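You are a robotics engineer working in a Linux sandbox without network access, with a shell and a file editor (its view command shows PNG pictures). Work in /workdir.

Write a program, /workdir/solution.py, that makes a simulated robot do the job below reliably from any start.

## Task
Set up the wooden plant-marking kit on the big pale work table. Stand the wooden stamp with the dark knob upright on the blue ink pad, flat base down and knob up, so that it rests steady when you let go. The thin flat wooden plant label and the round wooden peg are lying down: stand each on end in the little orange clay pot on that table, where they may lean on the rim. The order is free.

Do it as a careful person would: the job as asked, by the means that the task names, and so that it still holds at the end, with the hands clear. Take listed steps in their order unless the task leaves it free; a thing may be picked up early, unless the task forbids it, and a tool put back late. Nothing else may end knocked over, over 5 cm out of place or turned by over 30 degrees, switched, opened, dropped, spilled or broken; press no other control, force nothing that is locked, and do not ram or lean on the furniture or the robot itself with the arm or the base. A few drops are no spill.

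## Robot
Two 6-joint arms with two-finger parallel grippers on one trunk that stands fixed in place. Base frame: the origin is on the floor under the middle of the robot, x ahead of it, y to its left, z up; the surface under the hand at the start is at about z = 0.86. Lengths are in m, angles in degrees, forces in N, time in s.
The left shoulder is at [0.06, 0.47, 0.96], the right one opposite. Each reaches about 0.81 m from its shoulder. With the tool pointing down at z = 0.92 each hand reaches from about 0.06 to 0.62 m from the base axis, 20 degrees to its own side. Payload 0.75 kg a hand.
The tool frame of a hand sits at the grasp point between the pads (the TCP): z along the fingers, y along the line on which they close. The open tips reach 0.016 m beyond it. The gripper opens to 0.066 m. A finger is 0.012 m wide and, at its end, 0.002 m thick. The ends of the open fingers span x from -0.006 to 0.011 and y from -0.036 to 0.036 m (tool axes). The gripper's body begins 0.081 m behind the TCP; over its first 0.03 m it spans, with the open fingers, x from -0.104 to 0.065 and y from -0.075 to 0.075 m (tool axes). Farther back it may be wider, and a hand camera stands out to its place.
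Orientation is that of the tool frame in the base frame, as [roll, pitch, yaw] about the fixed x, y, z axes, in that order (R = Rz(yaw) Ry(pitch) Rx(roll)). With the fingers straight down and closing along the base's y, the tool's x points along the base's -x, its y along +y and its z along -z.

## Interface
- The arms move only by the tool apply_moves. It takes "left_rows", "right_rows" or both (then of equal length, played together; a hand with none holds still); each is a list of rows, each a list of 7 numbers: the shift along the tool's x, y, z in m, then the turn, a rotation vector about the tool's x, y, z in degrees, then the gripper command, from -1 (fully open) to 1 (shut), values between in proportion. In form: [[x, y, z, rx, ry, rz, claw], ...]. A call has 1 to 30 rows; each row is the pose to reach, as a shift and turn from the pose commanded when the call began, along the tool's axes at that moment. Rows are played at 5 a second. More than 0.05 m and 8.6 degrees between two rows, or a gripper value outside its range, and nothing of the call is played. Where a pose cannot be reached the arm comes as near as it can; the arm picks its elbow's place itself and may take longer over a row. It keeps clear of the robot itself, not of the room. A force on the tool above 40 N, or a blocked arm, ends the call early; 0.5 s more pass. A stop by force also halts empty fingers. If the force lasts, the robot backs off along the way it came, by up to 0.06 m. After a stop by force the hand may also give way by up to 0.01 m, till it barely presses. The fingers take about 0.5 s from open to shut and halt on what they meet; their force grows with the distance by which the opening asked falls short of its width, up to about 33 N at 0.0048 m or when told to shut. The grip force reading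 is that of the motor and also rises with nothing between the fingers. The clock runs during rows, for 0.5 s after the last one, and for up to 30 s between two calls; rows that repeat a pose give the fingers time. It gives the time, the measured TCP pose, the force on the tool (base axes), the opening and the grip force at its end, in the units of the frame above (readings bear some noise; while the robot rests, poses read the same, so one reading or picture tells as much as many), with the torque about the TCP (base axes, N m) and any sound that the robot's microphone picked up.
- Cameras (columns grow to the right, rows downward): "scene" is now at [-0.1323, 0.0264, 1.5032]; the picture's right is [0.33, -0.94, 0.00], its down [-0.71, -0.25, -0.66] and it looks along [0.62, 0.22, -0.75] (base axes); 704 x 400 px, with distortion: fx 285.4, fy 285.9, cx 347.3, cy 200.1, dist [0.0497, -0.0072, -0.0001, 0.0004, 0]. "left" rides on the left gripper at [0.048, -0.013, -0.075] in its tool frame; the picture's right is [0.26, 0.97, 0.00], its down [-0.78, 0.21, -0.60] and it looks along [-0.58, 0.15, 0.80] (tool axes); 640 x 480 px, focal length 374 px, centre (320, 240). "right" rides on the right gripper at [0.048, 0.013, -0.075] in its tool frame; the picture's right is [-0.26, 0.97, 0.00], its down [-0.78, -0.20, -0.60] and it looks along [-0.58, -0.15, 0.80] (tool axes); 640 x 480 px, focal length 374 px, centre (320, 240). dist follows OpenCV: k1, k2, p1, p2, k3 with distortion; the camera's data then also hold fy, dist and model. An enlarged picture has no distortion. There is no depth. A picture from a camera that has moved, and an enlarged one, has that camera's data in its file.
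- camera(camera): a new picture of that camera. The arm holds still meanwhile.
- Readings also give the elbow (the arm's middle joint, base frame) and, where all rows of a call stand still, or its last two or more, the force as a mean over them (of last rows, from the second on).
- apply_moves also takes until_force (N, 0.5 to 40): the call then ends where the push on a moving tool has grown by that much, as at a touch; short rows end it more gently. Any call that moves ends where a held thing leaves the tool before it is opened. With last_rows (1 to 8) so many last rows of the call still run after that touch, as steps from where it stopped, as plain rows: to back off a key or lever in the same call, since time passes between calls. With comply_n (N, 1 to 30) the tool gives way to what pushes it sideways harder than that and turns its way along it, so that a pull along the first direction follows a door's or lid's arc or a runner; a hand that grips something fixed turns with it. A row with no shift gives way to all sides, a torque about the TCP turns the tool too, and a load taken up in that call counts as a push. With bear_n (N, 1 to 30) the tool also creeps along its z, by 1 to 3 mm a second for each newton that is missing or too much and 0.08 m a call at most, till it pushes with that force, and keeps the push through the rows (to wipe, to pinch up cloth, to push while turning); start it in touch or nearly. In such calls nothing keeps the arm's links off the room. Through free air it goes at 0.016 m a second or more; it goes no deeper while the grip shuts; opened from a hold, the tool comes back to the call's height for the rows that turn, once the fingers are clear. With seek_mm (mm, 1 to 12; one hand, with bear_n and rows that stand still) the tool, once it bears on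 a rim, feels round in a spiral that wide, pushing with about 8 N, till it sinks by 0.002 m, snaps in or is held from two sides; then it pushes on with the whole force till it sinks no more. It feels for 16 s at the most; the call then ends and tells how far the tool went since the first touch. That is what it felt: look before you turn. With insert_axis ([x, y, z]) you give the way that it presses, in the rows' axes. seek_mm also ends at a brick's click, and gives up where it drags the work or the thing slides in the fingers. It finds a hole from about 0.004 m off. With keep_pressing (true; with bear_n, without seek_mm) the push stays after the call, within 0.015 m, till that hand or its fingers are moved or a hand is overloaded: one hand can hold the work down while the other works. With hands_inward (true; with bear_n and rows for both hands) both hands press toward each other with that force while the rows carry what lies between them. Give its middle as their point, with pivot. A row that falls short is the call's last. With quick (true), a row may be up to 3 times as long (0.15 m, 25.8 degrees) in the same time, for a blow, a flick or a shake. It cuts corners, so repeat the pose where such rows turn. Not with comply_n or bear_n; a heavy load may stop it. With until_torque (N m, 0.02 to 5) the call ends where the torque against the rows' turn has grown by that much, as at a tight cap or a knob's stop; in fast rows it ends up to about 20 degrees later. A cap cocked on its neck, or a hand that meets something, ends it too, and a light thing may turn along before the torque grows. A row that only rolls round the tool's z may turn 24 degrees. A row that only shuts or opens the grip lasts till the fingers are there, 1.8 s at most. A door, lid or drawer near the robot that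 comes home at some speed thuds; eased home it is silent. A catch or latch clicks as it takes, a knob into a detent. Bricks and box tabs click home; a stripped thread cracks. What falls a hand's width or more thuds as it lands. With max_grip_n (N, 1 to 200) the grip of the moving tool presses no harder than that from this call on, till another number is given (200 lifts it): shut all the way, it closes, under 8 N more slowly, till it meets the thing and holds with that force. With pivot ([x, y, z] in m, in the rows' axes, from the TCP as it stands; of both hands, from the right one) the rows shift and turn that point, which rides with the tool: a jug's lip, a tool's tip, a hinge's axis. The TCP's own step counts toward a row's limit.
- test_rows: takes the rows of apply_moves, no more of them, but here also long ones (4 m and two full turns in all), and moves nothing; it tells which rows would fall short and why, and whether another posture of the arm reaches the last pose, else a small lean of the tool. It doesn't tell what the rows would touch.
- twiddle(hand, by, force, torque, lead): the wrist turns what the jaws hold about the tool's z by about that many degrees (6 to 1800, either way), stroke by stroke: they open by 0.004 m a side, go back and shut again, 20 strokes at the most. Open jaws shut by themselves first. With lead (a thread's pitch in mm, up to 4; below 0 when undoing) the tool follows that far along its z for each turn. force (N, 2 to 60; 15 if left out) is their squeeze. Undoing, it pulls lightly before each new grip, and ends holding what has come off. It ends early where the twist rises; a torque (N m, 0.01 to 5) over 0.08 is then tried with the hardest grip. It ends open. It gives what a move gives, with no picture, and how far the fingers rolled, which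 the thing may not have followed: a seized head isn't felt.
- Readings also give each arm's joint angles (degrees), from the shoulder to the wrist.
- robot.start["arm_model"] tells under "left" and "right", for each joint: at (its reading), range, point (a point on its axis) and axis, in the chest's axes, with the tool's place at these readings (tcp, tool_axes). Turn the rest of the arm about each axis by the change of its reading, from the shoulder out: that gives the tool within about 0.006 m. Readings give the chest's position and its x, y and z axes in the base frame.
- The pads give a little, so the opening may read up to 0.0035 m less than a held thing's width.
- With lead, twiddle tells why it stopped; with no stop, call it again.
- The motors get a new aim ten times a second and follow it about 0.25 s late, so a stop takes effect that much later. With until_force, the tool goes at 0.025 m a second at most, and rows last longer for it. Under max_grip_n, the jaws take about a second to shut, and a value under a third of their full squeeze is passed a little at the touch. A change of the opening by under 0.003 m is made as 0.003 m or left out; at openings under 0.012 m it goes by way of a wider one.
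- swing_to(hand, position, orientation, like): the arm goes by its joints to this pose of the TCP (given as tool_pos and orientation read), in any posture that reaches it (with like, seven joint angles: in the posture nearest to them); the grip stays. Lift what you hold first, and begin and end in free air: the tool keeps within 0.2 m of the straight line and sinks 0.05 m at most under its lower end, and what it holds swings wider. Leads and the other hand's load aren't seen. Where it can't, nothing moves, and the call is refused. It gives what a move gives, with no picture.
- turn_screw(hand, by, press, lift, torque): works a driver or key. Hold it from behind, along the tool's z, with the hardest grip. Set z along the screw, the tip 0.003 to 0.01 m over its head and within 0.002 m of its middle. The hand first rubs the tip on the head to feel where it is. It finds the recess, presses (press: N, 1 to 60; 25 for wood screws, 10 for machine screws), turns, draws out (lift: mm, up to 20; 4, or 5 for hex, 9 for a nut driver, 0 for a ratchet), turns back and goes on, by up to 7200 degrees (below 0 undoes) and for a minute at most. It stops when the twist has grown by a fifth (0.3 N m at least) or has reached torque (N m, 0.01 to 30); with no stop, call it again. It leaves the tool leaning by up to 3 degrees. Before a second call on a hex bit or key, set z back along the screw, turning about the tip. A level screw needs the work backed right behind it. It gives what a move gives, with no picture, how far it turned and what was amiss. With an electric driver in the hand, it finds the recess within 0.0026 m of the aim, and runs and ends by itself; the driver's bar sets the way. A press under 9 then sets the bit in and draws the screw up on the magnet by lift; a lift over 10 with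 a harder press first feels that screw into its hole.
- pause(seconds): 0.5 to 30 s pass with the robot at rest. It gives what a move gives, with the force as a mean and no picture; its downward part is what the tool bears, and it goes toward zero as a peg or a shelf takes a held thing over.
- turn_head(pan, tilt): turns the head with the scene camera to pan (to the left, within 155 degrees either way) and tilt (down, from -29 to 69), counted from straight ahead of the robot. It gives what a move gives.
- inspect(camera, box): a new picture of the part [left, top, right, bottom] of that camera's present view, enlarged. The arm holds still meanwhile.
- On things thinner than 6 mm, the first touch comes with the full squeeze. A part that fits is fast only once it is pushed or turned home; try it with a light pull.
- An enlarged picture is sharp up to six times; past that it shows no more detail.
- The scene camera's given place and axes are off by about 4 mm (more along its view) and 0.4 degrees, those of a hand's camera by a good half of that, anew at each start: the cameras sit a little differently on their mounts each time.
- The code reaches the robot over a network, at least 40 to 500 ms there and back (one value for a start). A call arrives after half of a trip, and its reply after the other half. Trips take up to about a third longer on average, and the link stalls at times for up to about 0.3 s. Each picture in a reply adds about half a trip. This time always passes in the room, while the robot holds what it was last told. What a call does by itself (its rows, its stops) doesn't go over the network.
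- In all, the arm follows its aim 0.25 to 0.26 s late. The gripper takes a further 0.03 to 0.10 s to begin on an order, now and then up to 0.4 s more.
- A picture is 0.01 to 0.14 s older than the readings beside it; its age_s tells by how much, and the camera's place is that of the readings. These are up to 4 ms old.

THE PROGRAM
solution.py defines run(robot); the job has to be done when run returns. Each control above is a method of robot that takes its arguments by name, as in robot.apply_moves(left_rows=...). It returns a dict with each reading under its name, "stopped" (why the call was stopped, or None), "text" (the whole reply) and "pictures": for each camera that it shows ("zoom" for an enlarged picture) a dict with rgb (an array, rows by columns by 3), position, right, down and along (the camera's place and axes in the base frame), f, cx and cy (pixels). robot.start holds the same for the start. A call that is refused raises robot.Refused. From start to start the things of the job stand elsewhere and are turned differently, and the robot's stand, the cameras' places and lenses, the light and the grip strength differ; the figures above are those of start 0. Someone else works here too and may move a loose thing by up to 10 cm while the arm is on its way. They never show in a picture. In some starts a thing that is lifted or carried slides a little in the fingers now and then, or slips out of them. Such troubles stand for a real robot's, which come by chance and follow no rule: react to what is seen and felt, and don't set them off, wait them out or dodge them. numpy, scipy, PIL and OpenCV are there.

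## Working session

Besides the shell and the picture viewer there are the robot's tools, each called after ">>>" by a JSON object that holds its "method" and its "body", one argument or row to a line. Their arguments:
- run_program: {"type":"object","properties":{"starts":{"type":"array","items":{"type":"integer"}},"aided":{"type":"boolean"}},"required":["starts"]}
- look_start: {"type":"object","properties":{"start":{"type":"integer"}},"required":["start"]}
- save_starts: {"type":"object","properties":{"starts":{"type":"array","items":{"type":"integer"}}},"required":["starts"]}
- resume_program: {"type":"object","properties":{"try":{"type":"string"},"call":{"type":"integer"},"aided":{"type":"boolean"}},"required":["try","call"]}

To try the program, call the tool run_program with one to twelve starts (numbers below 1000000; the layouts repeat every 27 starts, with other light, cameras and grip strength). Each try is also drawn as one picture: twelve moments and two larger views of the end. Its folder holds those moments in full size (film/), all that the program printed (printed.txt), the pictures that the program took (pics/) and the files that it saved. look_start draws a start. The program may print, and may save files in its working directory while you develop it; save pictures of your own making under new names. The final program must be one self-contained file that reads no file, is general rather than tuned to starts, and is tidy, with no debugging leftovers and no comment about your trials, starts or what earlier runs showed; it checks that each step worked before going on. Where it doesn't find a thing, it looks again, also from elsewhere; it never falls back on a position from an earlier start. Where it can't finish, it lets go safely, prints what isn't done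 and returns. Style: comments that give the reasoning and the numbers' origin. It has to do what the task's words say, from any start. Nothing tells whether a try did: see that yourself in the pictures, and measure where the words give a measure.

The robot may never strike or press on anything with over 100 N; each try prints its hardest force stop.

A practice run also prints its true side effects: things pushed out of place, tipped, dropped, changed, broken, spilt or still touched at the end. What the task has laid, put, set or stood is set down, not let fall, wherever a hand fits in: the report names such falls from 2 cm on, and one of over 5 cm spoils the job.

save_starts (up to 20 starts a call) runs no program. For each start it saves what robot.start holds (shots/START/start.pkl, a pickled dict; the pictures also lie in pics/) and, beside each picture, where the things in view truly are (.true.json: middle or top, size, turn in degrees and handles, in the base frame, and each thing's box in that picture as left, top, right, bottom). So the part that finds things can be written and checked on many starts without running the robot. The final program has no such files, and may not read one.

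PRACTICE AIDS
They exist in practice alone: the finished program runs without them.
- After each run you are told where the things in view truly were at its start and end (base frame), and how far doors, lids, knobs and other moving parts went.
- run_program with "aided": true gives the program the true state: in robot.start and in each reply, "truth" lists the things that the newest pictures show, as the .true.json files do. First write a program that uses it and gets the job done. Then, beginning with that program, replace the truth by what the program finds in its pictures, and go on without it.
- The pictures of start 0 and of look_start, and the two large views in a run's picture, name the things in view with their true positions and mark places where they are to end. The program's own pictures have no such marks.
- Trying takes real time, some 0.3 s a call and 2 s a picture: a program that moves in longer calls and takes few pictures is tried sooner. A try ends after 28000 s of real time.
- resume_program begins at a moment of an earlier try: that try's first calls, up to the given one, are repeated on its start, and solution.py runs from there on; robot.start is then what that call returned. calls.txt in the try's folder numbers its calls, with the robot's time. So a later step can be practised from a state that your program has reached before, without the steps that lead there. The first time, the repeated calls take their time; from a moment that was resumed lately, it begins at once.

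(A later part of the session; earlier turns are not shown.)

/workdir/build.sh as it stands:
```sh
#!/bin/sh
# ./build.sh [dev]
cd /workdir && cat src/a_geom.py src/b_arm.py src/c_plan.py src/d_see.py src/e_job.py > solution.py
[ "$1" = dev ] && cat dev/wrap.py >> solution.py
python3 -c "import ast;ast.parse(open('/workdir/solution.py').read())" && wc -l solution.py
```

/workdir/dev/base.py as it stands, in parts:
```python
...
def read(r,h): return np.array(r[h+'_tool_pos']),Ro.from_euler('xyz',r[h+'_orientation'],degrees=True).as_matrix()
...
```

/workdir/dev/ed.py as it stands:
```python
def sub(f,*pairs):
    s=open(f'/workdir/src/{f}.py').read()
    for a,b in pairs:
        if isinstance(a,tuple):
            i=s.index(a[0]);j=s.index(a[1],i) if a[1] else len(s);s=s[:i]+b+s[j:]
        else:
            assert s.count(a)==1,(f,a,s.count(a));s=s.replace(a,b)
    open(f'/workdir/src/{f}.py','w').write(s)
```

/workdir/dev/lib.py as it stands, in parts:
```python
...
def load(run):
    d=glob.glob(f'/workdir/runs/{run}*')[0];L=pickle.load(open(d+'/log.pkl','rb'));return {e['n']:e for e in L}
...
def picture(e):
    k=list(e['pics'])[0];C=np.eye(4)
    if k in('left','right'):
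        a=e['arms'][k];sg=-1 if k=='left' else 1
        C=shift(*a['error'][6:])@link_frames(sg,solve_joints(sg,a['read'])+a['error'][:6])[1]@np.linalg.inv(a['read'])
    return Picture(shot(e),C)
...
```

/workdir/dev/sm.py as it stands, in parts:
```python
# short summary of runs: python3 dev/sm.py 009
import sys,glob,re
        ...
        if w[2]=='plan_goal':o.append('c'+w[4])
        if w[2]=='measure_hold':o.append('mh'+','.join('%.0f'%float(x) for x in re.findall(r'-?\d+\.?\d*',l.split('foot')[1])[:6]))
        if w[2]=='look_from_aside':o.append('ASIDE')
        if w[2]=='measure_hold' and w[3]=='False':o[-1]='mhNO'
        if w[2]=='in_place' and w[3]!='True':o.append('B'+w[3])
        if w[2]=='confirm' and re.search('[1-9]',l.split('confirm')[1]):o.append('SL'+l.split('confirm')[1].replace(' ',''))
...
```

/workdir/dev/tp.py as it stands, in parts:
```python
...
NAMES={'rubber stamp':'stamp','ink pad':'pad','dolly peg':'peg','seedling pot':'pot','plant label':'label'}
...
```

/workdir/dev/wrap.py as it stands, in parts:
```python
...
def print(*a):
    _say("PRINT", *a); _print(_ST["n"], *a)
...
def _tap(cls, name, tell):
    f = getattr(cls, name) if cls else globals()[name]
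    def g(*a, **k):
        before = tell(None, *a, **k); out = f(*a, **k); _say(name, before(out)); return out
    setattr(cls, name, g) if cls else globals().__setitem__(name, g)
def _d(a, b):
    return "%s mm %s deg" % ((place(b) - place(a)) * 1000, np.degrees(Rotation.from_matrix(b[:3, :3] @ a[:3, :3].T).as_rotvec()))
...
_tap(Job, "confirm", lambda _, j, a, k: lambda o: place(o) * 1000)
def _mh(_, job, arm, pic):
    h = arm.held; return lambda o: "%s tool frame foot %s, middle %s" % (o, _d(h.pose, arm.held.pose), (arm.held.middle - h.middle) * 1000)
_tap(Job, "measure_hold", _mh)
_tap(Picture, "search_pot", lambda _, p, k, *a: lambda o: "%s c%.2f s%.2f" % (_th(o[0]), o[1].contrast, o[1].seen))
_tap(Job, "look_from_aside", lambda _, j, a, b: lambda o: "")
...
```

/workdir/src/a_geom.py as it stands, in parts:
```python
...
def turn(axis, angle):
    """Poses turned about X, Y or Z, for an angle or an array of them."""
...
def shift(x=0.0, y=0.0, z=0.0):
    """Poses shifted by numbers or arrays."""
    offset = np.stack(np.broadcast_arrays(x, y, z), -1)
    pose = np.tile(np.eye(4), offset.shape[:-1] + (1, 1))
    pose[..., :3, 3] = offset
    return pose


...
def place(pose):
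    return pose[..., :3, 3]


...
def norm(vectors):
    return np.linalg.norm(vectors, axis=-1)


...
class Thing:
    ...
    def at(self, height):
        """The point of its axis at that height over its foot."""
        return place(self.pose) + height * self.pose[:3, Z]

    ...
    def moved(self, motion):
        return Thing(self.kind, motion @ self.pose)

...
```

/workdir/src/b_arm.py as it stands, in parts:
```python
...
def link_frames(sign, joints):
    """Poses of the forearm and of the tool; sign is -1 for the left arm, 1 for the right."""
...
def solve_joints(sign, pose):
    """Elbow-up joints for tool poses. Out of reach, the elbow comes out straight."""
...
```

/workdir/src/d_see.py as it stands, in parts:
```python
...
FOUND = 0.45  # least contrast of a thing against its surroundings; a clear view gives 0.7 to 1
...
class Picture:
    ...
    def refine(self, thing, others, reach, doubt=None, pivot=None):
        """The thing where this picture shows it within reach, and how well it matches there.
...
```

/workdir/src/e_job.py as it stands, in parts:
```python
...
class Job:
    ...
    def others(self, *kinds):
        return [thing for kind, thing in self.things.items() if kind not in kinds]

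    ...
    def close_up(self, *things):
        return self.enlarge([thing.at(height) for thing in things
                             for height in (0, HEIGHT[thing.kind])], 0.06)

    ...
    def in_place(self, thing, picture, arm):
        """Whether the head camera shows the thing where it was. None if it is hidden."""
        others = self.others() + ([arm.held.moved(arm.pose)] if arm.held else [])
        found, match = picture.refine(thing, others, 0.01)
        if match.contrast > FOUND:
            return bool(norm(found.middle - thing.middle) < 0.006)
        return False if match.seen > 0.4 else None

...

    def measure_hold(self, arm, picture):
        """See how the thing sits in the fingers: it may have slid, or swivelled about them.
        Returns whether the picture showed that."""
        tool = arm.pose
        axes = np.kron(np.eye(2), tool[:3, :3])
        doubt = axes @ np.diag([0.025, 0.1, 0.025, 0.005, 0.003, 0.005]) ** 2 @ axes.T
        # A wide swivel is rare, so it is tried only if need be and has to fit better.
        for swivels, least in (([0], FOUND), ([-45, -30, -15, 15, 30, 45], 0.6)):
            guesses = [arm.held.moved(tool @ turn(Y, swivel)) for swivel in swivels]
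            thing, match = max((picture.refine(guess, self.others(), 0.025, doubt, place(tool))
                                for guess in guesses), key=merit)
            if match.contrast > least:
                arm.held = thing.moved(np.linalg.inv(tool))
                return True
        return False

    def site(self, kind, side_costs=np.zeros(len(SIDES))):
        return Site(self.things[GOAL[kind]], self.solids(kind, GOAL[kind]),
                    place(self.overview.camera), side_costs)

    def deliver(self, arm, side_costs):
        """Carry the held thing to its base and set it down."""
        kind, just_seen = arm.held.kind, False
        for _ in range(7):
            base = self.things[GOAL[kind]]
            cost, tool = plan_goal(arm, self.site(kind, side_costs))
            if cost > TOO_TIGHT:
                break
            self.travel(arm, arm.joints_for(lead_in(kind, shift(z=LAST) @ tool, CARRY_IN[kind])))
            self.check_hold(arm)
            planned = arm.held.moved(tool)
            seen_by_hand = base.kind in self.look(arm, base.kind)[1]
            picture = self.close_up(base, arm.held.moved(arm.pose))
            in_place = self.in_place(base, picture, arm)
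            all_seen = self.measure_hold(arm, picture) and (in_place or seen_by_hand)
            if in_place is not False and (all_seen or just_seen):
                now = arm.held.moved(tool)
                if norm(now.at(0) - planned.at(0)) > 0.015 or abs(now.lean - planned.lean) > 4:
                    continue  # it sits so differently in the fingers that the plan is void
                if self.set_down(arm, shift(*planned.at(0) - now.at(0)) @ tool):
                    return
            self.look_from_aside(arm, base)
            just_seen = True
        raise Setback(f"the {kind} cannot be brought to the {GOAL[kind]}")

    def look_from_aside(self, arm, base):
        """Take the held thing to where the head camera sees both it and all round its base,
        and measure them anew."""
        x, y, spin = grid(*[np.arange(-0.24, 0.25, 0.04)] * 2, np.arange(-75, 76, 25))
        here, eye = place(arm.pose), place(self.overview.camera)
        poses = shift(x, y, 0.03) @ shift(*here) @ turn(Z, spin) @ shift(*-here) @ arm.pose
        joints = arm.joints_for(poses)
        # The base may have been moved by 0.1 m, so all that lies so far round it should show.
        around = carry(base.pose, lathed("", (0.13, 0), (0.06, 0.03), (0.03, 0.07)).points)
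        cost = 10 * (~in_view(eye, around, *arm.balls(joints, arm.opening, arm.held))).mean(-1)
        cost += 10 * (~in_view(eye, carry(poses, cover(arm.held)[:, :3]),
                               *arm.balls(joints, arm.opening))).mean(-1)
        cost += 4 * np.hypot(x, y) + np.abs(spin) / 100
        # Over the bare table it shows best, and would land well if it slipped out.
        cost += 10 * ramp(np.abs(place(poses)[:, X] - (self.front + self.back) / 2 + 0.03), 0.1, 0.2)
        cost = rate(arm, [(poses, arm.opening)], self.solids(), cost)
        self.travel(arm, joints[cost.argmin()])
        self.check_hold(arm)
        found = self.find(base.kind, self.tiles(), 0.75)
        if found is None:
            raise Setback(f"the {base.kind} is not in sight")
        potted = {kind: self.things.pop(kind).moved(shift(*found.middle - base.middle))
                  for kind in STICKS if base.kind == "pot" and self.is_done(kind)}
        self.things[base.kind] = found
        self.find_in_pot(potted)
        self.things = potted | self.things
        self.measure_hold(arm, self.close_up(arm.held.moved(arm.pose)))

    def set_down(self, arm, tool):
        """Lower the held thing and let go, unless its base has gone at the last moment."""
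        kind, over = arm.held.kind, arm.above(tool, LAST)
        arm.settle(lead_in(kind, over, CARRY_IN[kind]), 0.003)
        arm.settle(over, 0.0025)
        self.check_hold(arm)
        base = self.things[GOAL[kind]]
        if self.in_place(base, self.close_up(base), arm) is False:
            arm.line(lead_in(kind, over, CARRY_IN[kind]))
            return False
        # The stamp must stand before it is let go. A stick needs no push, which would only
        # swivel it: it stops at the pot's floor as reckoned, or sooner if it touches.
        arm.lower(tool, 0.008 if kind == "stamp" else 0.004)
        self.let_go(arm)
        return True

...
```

View /workdir/v/a.png

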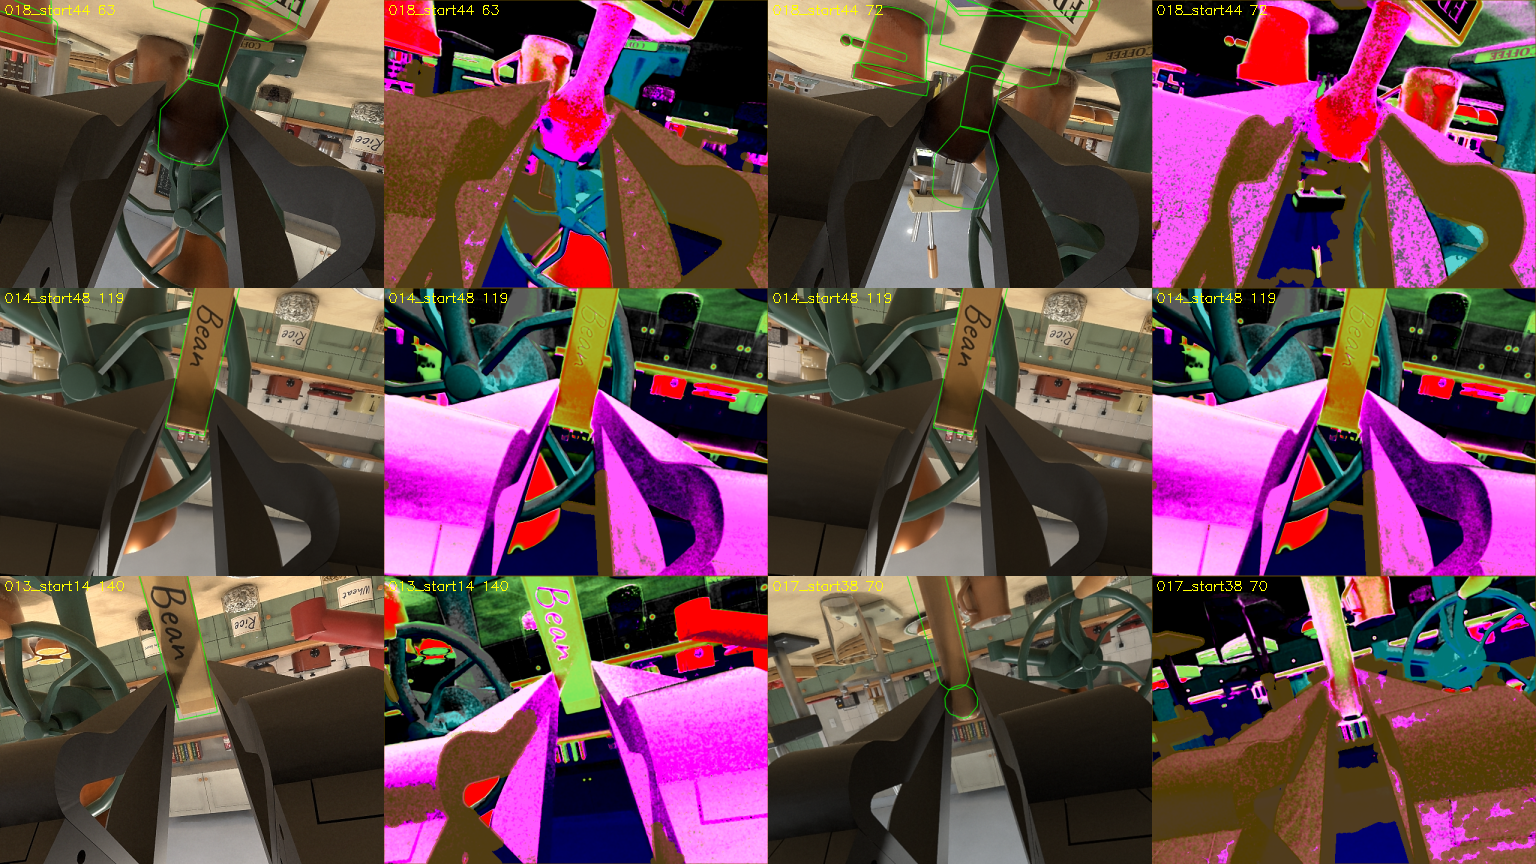

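```bash
cd /workdir && cat > /tmp/e.py <<'EOF'
exec(open('dev/ed.py').read())
sub('e_job',(('    def measure_hold(','    def site('),'''    def see_hold(self, arm, picture):
        """The held thing in the tool frame as the picture shows it, or None if it is too hidden.
        It may have slid in the fingers or swivelled about them."""
        tool = arm.pose
        axes = np.kron(np.eye(2), tool[:3, :3])
        doubt = axes @ np.diag([0.025, 0.1, 0.025, 0.005, 0.003, 0.005]) ** 2 @ axes.T
        swivels = np.arange(-75, 76, 15)
        finds = [picture.refine(arm.held.moved(tool @ turn(Y, swivel)), self.others(), 0.012,
                                doubt, place(tool)) for swivel in swivels]
        # A swivel is rare, so it has to fit better, and the wider the more.
        scores = np.array([match.contrast for _, match in finds]) - 0.04 * np.sqrt(np.abs(swivels) / 5)
        thing, match = finds[scores.argmax()]
        clear = scores.max() > FOUND and match.seen > 0.35
        return thing.moved(np.linalg.inv(tool)) if clear else None

'''),
('''            all_seen = self.measure_hold(arm, picture) and (in_place or seen_by_hand)
            if in_place''','''            held = self.see_hold(arm, picture)
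            arm.held = held or arm.held
            all_seen = held and (in_place or seen_by_hand)
            if in_place'''),
('''        self.measure_hold(arm, self.close_up(arm.held.moved(arm.pose)))
''','''        arm.held = self.see_hold(arm, self.close_up(arm.held.moved(arm.pose))) or arm.held
'''),
('''        """Lower the held thing and let go, unless its base has gone at the last moment."""''',
'''        """Lower the held thing and let go, unless at the last moment its base has gone or
        it has swung aside, as a stick does that meets the rim."""'''),
('''        if self.in_place(base, self.close_up(base), arm) is False:
''','''        picture = self.close_up(base, arm.held.moved(arm.pose))
        swung = (self.see_hold(arm, picture) or arm.held).moved(arm.pose).lean > 30
        if swung or self.in_place(base, picture, arm) is False:
'''))
s=open('dev/wrap.py').read()
a=s.index('def _mh(');b=s.index('_tap(Picture, "search_pot"')
s=s[:a]+'''def _mh(_, job, arm, pic):
    h = arm.held; return lambda o: "False" if o is None else "True tool frame foot %s, middle %s" % (_d(h.pose, o.pose), (o.middle - h.middle) * 1000)
_tap(Job, "see_hold", _mh)
'''+s[b:]
open('dev/wrap.py','w').write(s)
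s=open('dev/sm.py').read()
s=s.replace("        if w[2]=='measure_hold':o","        if w[2]=='see_hold' and w[3]=='False':o.append('mhNO')\n        elif w[2]=='see_hold':o").replace("        if w[2]=='measure_hold' and w[3]=='False':o[-1]='mhNO'\n","")
open('dev/sm.py','w').write(s)
EOF
python3 /tmp/e.py; cat > dev/th.py <<'EOF'
# hold measurement on logged pictures
exec(open('dev/lib.py').read())
from multiprocessing import Pool
class A_:pass
def one(d):
    L={e['n']:e for e in pickle.load(open(d+'/log.pkl','rb'))};out=[]
    mh={int(l.split()[0]) for l in open(d+'/events.txt') if 'measure_hold' in l}
    ip={int(l.split()[0]) for l in open(d+'/events.txt') if 'in_place' in l}
    for n in sorted(mh|ip):
        e=L[n];ks=[k for k,a in e['arms'].items() if a['held']]
        if not ks:continue
        k=ks[0];a=e['arms'][k];sg=-1 if k=='left' else 1;A=A_()
        A.pose=shift(*a['error'][6:])@link_frames(sg,solve_joints(sg,a['read'])+a['error'][:6])[1];A.held=Thing(*a['held'])
        J=Job.__new__(Job);J.things={k:Thing(k,p) for k,p in e['things'].items()}
        h=J.see_hold(A,picture(e));tl=[t.get('tilt') for t in e['rep'].get('truth') or [] if NAMES.get(t['name'])==A.held.kind]
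        out.append((d[5:],n,A.held.kind,n in mh,h and (h.moved(A.pose).lean,A.held.moved(A.pose).lean,norm(h.at(0)-A.held.at(0))*1000),tl))
    return out
if __name__=='__main__':
    R=sum(Pool(2).map(one,sorted(glob.glob('runs/01[2-9]*')),1),[])
    for first in(True,False):
        S=[r for r in R if r[3]==first];print('first' if first else 'last',len(S),'unseen',sum(r[4] is None for r in S))
        for r in S:
            if r[4] and (r[4][2]>12 or r[4][0]>27):print(r[:3],np.array(r[4]).round(),r[5])
            elif r[5] and r[5][0] is not None and min(r[5][0],180-r[5][0])>27:print('  missed',r)
EOF
export OMP_NUM_THREADS=1; time python3 dev/th.py
```

```text
first 155 unseen 33
  missed ('012_start17', 75, 'peg', True, (np.float64(10.318220216868353), np.float64(8.973017518966529), np.float64(0.727888553372185)), [81])
  missed ('012_start17', 147, 'label', True, (np.float64(11.758255451492047), np.float64(8.039363052205346), np.float64(9.377664914957322)), [102])
  missed ('012_start19', 75, 'peg', True, (np.float64(6.981044606135956), np.float64(7.292444561492574), np.float64(4.223149198876541)), [89])
  missed ('012_start19', 117, 'label', True, (np.float64(8.778989232161694), np.float64(8.361299276694979), np.float64(2.0522383317778874)), [98])
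  missed ('012_start20', 94, 'peg', True, (np.float64(4.745719189548163), np.float64(8.640874375906844), np.float64(7.210974829376243)), [87])
  missed ('012_start20', 141, 'label', True, None, [81])
  missed ('012_start21', 75, 'peg', True, None, [97])
  missed ('012_start21', 119, 'label', True, (np.float64(7.95142552720106), np.float64(8.172876715883854), np.float64(4.002948139026422)), [84])
  missed ('012_start22', 71, 'peg', True, (np.float64(8.492438545395274), np.float64(8.459012385235607), np.float64(3.196204876125995)), [82])
  missed ('012_start22', 116, 'label', True, (np.float64(7.342239241654671), np.float64(8.50131259698305), np.float64(0.8526461504405073)), [98])
  missed ('012_start23', 81, 'peg', True, (np.float64(8.14955793862807), np.float64(8.588394282891363), np.float64(2.616320864356017)), [82])
  missed ('012_start23', 123, 'label', True, (np.float64(7.00676968135663), np.float64(7.760209513486327), np.float64(2.8716304609058585)), [98])
  missed ('012_start24', 72, 'peg', True, None, [82])
  missed ('012_start25', 70, 'peg', True, None, [81])
  missed ('012_start25', 111, 'label', True, (np.float64(8.133278891442378), np.float64(7.158955217469849), np.float64(3.0405437548131182)), [98])
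  missed ('012_start26', 84, 'peg', True, (np.float64(9.078826557061618), np.float64(8.788112009219118), np.float64(3.457510295910027)), [82])
  missed ('012_start26', 129, 'label', True, None, [96])
  missed ('013_start14', 86, 'peg', True, (np.float64(7.2622188961086875), np.float64(7.985230169890544), np.float64(6.338940012270764)), [84])
  missed ('013_start14', 130, 'label', True, None, [82])
  missed ('013_start14', 141, 'label', True, None, [66])
  missed ('013_start14', 156, 'label', True, None, [55])
  missed ('013_start16', 83, 'peg', True, (np.float64(8.747386875626166), np.float64(8.491341899403103), np.float64(5.0907952607668285)), [93])
  missed ('013_start16', 146, 'label', True, (np.float64(7.969171043280623), np.float64(7.412711247330547), np.float64(7.651984637539054)), [97])
  missed ('013_start17', 73, 'peg', True, None, [82])
  missed ('013_start17', 116, 'label', True, (np.float64(5.599674165924037), np.float64(8.434656174973517), np.float64(3.6602578292100567)), [84])
  missed ('013_start21', 73, 'peg', True, None, [93])
  missed ('013_start21', 117, 'label', True, (np.float64(8.13904663350756), np.float64(8.391075361864502), np.float64(1.9158898126386537)), [86])
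  missed ('013_start22', 158, 'peg', True, (np.float64(9.373361829735778), np.float64(8.347205860656786), np.float64(3.883497499433994)), [83])
  missed ('013_start22', 200, 'label', True, (np.float64(9.383646605644818), np.float64(9.169292343849008), np.float64(1.215307730289326)), [80])
  missed ('013_start23', 71, 'peg', True, (np.float64(8.733951802209193), np.float64(8.937921487697997), np.float64(1.0079456084406804)), [82])
  missed ('013_start23', 141, 'label', True, None, [97])
  missed ('013_start24', 69, 'peg', True, None, [83])
  missed ('013_start24', 133, 'label', True, None, [98])
  missed ('013_start3', 66, 'peg', True, None, [82])
  missed ('013_start3', 109, 'label', True, (np.float64(7.875673438516296), np.float64(7.82552424445659), np.float64(5.292317551003257)), [82])
  missed ('014_start14', 73, 'peg', True, (np.float64(12.274569915612151), np.float64(13.431023240101924), np.float64(5.058672642233651)), [80])
  missed ('014_start14', 132, 'label', True, (np.float64(8.021369401247277), np.float64(7.696736355255373), np.float64(1.9564019529775845)), [98])
  missed ('014_start22', 75, 'peg', True, (np.float64(13.342512982597155), np.float64(13.420733425486969), np.float64(4.405548012142564)), [77])
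  missed ('014_start22', 118, 'label', True, None, [81])
  missed ('014_start22', 124, 'label', True, (np.float64(8.209402925803625), np.float64(7.742113491036871), np.float64(1.3175685044899272)), [82])
  missed ('014_start22', 127, 'label', True, (np.float64(6.572051935723964), np.float64(7.517422608227116), np.float64(1.3016945551943178)), [97])
  missed ('014_start34', 97, 'peg', True, (np.float64(4.641941179412197), np.float64(13.38534439741908), np.float64(9.324691758705843)), [84])
  missed ('014_start34', 100, 'peg', True, (np.float64(14.46726912839977), np.float64(13.927452532407363), np.float64(1.430703422442443)), [75])
  missed ('014_start34', 142, 'label', True, None, [113])
  missed ('014_start40', 72, 'peg', True, (np.float64(12.773356603886187), np.float64(13.69666994682366), np.float64(4.487519165037357)), [77])
  missed ('014_start40', 114, 'label', True, (np.float64(8.283317850625409), np.float64(8.510818946665445), np.float64(1.3181471672150573)), [97])
  missed ('014_start41', 91, 'label', True, None, [81])
  missed ('014_start43', 72, 'peg', True, (np.float64(12.328868272181705), np.float64(13.354585219237718), np.float64(6.257272872285009)), [82])
  missed ('014_start43', 119, 'label', True, (np.float64(7.683317857495011), np.float64(7.355688663645419), np.float64(7.2011015147007695)), [97])
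  missed ('014_start48', 74, 'peg', True, None, [92])
  missed ('014_start48', 120, 'label', True, None, [105])
('014_start48', 126, 'label') [20.  8. 25.] [109]
  missed ('014_start48', 130, 'label', True, (np.float64(6.430204540616739), np.float64(7.468614707851811), np.float64(4.348973094301326)), [95])
  missed ('014_start49', 73, 'peg', True, (np.float64(10.906708738391456), np.float64(13.065972415362626), np.float64(4.059175165997002)), [80])
  missed ('014_start49', 115, 'label', True, None, [85])
  missed ('014_start49', 121, 'label', True, (np.float64(5.183534308045924), np.float64(7.622005245064367), np.float64(3.639536725528644)), [86])
  missed ('014_start49', 124, 'label', True, (np.float64(6.92526649494263), np.float64(7.690978777751234), np.float64(3.566003351994858)), [96])
  missed ('015_start27', 75, 'peg', True, (np.float64(10.238552700893944), np.float64(12.368581395989866), np.float64(2.27643283765885)), [79])
  missed ('015_start27', 118, 'label', True, (np.float64(8.315876021460303), np.float64(7.900878567118333), np.float64(4.33194334910368)), [98])
  missed ('015_start27', 130, 'label', True, (np.float64(8.290268487457851), np.float64(8.214316430601649), np.float64(3.9713921458377444)), [97])
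  missed ('015_start27', 133, 'label', True, (np.float64(7.0810363817691675), np.float64(7.465096390737648), np.float64(2.298458802327918)), [97])
  missed ('015_start33', 69, 'peg', True, (np.float64(12.3609678718125), np.float64(12.350581588506934), np.float64(5.68145107167658)), [102])
  missed ('015_start33', 118, 'label', True, (np.float64(7.396790448355532), np.float64(7.698540432370166), np.float64(3.459884345287656)), [83])
  missed ('015_start38', 73, 'peg', True, (np.float64(12.614062438634944), np.float64(13.163159450937988), np.float64(2.427558791079846)), [100])
  missed ('015_start38', 130, 'label', True, (np.float64(8.324112787811224), np.float64(8.296832037919616), np.float64(2.2043291692370786)), [82])
  missed ('015_start41', 71, 'peg', True, (np.float64(17.080020491731297), np.float64(12.959638133883598), np.float64(9.866372978616972)), [75])
  missed ('015_start41', 74, 'peg', True, (np.float64(13.186024379682529), np.float64(12.781969252593623), np.float64(1.143320675678)), [79])
  missed ('015_start41', 123, 'label', True, None, [82])
  missed ('015_start44', 69, 'peg', True, (np.float64(14.22000136700045), np.float64(13.223320469733919), np.float64(1.3296566642645617)), [77])
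  missed ('015_start44', 155, 'label', True, None, [97])
  missed ('015_start44', 161, 'label', True, (np.float64(7.605276995603737), np.float64(8.033041112982552), np.float64(1.8521182667579175)), [97])
  missed ('015_start44', 164, 'label', True, (np.float64(7.087179485318139), np.float64(7.77385427987401), np.float64(3.689664221002031)), [97])
  missed ('015_start51', 124, 'peg', True, (np.float64(13.543251067561428), np.float64(13.165693080848976), np.float64(3.6739338876705276)), [79])
  missed ('015_start51', 164, 'label', True, None, [90])
  missed ('015_start51', 167, 'label', True, (np.float64(7.087214736768384), np.float64(7.019348128563948), np.float64(1.0538470383215537)), [85])
  missed ('015_start52', 68, 'peg', True, None, [77])
  missed ('015_start52', 107, 'label', True, None, [98])
  missed ('015_start53', 78, 'peg', True, (np.float64(19.01715031744089), np.float64(17.682405674180238), np.float64(3.6673730179630555)), [73])
  missed ('015_start53', 119, 'label', True, None, [98])
  missed ('015_start53', 124, 'label', True, (np.float64(8.22195190483426), np.float64(8.300032953142408), np.float64(2.216891590070658)), [98])
  missed ('015_start53', 128, 'label', True, None, [97])
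  missed ('017_start17', 70, 'peg', True, (np.float64(12.410546532326263), np.float64(13.462094923928715), np.float64(2.4286644792244725)), [80])
  missed ('017_start17', 125, 'label', True, None, [95])
  missed ('017_start17', 131, 'label', True, (np.float64(8.749773852879105), np.float64(7.888143850064679), np.float64(4.42869874446227)), [98])
  missed ('017_start17', 134, 'label', True, (np.float64(7.762169221831012), np.float64(8.075396117242043), np.float64(2.4442891141213963)), [98])
  missed ('017_start38', 71, 'peg', True, None, [77])
  missed ('017_start38', 76, 'peg', True, (np.float64(11.010459230870923), np.float64(13.86341243479939), np.float64(4.784614522767194)), [80])
  missed ('017_start38', 79, 'peg', True, (np.float64(12.352714954635243), np.float64(13.038276327527269), np.float64(2.1109376869422247)), [91])
  missed ('017_start38', 117, 'label', True, (np.float64(8.975708654702878), np.float64(8.3639525469148), np.float64(2.6200937166618328)), [82])
  missed ('017_start44', 74, 'peg', True, (np.float64(9.619949363755753), np.float64(13.590458271209847), np.float64(9.529013749740026)), [82])
  missed ('017_start44', 77, 'peg', True, (np.float64(14.532867804789358), np.float64(13.148202694116288), np.float64(1.5705291921692315)), [78])
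  missed ('017_start44', 123, 'label', True, None, [85])
  missed ('017_start53', 94, 'peg', True, (np.float64(13.188880122059398), np.float64(13.228994856498648), np.float64(1.785324883239862)), [83])
  missed ('017_start53', 138, 'label', True, (np.float64(7.166199256764047), np.float64(8.15167044315013), np.float64(2.949314102057176)), [82])
('018_start44', 70, 'stamp') [ 1.  1. 18.] [13]
last 125 unseen 38
  missed ('012_start17', 81, 'peg', False, (np.float64(7.46461616554788), np.float64(9.305843137936076), np.float64(0.4440107478741665)), [81])
  missed ('012_start17', 152, 'label', False, (np.float64(11.519316005624624), np.float64(11.76318615752793), np.float64(1.1133697241172955)), [102])
  missed ('012_start19', 79, 'peg', False, (np.float64(7.444754410778793), np.float64(7.438890363968772), np.float64(1.267757781813271)), [91])
  missed ('012_start19', 121, 'label', False, (np.float64(7.59339265200842), np.float64(8.752684733168097), np.float64(2.142053195917058)), [97])
  missed ('012_start20', 100, 'peg', False, (np.float64(3.7411648107924274), np.float64(3.961213436506456), np.float64(7.11208617076646)), [87])
  missed ('012_start20', 144, 'label', False, None, [82])
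  missed ('012_start21', 78, 'peg', False, None, [97])
  missed ('012_start21', 123, 'label', False, (np.float64(7.8703817777417795), np.float64(7.613437431491779), np.float64(5.663387359356373)), [85])
  missed ('012_start22', 77, 'peg', False, (np.float64(9.031235651609663), np.float64(7.750978407582805), np.float64(2.3482052323176172)), [83])
('012_start22', 123, 'label') [ 5.  7. 14.] [97]
  missed ('012_start23', 85, 'peg', False, None, [82])
('012_start23', 128, 'label') [ 6.  7. 15.] [98]
  missed ('012_start24', 81, 'peg', False, None, [83])
  missed ('012_start25', 74, 'peg', False, None, [82])
  missed ('012_start25', 116, 'label', False, (np.float64(8.807903886243), np.float64(8.720040717688851), np.float64(0.5110867910100627)), [99])
  missed ('012_start26', 91, 'peg', False, (np.float64(6.172358876985549), np.float64(8.086903809721967), np.float64(1.7250592894222665)), [83])
  missed ('012_start26', 136, 'label', False, None, [95])
  missed ('013_start14', 94, 'peg', False, (np.float64(5.8672005384003105), np.float64(7.234800646317395), np.float64(2.0572403798842553)), [84])
  missed ('013_start14', 133, 'label', False, None, [66])
  missed ('013_start14', 148, 'label', False, None, [56])
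  missed ('013_start16', 89, 'peg', False, None, [93])
  missed ('013_start16', 151, 'label', False, None, [96])
('013_start17', 77, 'peg') [ 6.  8. 14.] [82]
  missed ('013_start17', 124, 'label', False, (np.float64(4.488310006773685), np.float64(5.0254994190041895), np.float64(1.9465232636228027)), [85])
  missed ('013_start21', 76, 'peg', False, None, [93])
  missed ('013_start21', 123, 'label', False, None, [85])
  missed ('013_start22', 162, 'peg', False, (np.float64(9.174547611234672), np.float64(9.103969056288564), np.float64(1.6700722122072442)), [83])
  missed ('013_start22', 206, 'label', False, None, [82])
  missed ('013_start23', 75, 'peg', False, (np.float64(6.060564582494278), np.float64(7.819659391405334), np.float64(1.9204002645253904)), [83])
  missed ('013_start23', 146, 'label', False, None, [96])
  missed ('013_start24', 76, 'peg', False, None, [83])
  missed ('013_start24', 140, 'label', False, None, [97])
  missed ('013_start3', 69, 'peg', False, None, [83])
  missed ('013_start3', 113, 'label', False, (np.float64(8.262606461352993), np.float64(8.419072313309393), np.float64(2.8344137978765795)), [82])
  missed ('014_start14', 80, 'peg', False, None, [81])
  missed ('014_start14', 138, 'label', False, (np.float64(7.951444442254998), np.float64(8.346979750659834), np.float64(0.9569717089948848)), [98])
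  missed ('014_start22', 81, 'peg', False, (np.float64(13.1739217037452), np.float64(12.378529932710858), np.float64(1.897716349889399)), [78])
  missed ('014_start22', 131, 'label', False, (np.float64(5.5791501045294005), np.float64(6.869238144624898), np.float64(11.486158948632697)), [98])
  missed ('014_start34', 105, 'peg', False, None, [76])
  missed ('014_start34', 146, 'label', False, None, [114])
  missed ('014_start40', 77, 'peg', False, None, [77])
  missed ('014_start40', 118, 'label', False, (np.float64(7.134970874367498), np.float64(7.744074712243157), np.float64(2.5534828410484542)), [96])
  missed ('014_start41', 96, 'label', False, None, [82])
  missed ('014_start43', 78, 'peg', False, None, [81])
  missed ('014_start43', 124, 'label', False, (np.float64(8.077090948101189), np.float64(8.421646940283424), np.float64(3.726764746835727)), [98])
  missed ('014_start48', 81, 'peg', False, None, [93])
  missed ('014_start48', 135, 'label', False, None, [96])
  missed ('014_start49', 77, 'peg', False, (np.float64(11.514921248534785), np.float64(10.77859365682327), np.float64(1.2009758100792507)), [80])
  missed ('014_start49', 128, 'label', False, (np.float64(5.034504913552318), np.float64(6.876225249703929), np.float64(10.148903163506713)), [96])
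  missed ('015_start27', 81, 'peg', False, None, [78])
('015_start27', 123, 'label') [12.  8. 13.] [98]
  missed ('015_start27', 140, 'label', False, (np.float64(7.322790177945164), np.float64(7.421030192755654), np.float64(2.425659373327741)), [97])
  missed ('015_start33', 78, 'peg', False, None, [103])
  missed ('015_start33', 124, 'label', False, (np.float64(9.179828805162689), np.float64(8.13848851365192), np.float64(1.9627704391895493)), [82])
('015_start38', 77, 'peg') [10. 12. 13.] [100]
  missed ('015_start38', 134, 'label', False, (np.float64(12.295394016207378), np.float64(8.14432249580537), np.float64(11.092537295086077)), [82])
  missed ('015_start41', 80, 'peg', False, (np.float64(12.266121395567342), np.float64(13.35464437241109), np.float64(1.7292600634174629)), [80])
  missed ('015_start41', 129, 'label', False, None, [82])
  missed ('015_start44', 72, 'peg', False, None, [77])
  missed ('015_start44', 170, 'label', False, (np.float64(7.490116027834844), np.float64(7.673392080311023), np.float64(2.857387324007584)), [98])
('015_start51', 129, 'peg') [20. 13. 13.] [79]
  missed ('015_start51', 171, 'label', False, None, [84])
  missed ('015_start52', 72, 'peg', False, None, [77])
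  missed ('015_start52', 113, 'label', False, None, [98])
  missed ('015_start53', 83, 'peg', False, None, [74])
  missed ('015_start53', 134, 'label', False, None, [98])
  missed ('017_start17', 74, 'peg', False, None, [81])
  missed ('017_start17', 138, 'label', False, (np.float64(7.7049046288781815), np.float64(7.797903325722544), np.float64(3.32769313452493)), [98])
('017_start38', 82, 'peg') [10. 11. 17.] [91]
  missed ('017_start38', 120, 'label', False, (np.float64(11.72941493000497), np.float64(10.1227135256997), np.float64(3.9908448189782466)), [82])
  missed ('017_start44', 81, 'peg', False, (np.float64(9.361755663835252), np.float64(13.916292907067906), np.float64(2.9292781098637946)), [79])
  missed ('017_start44', 127, 'label', False, None, [86])
  missed ('017_start53', 99, 'peg', False, (np.float64(12.90929214908545), np.float64(13.667880873237705), np.float64(1.8968445523669277)), [83])
  missed ('017_start53', 142, 'label', False, None, [82])
real	0m31.202s
user	0m59.468s
sys	0m1.605s
```

```bash
cd /workdir && ./build.sh dev
```

```text
1667 solution.py
```

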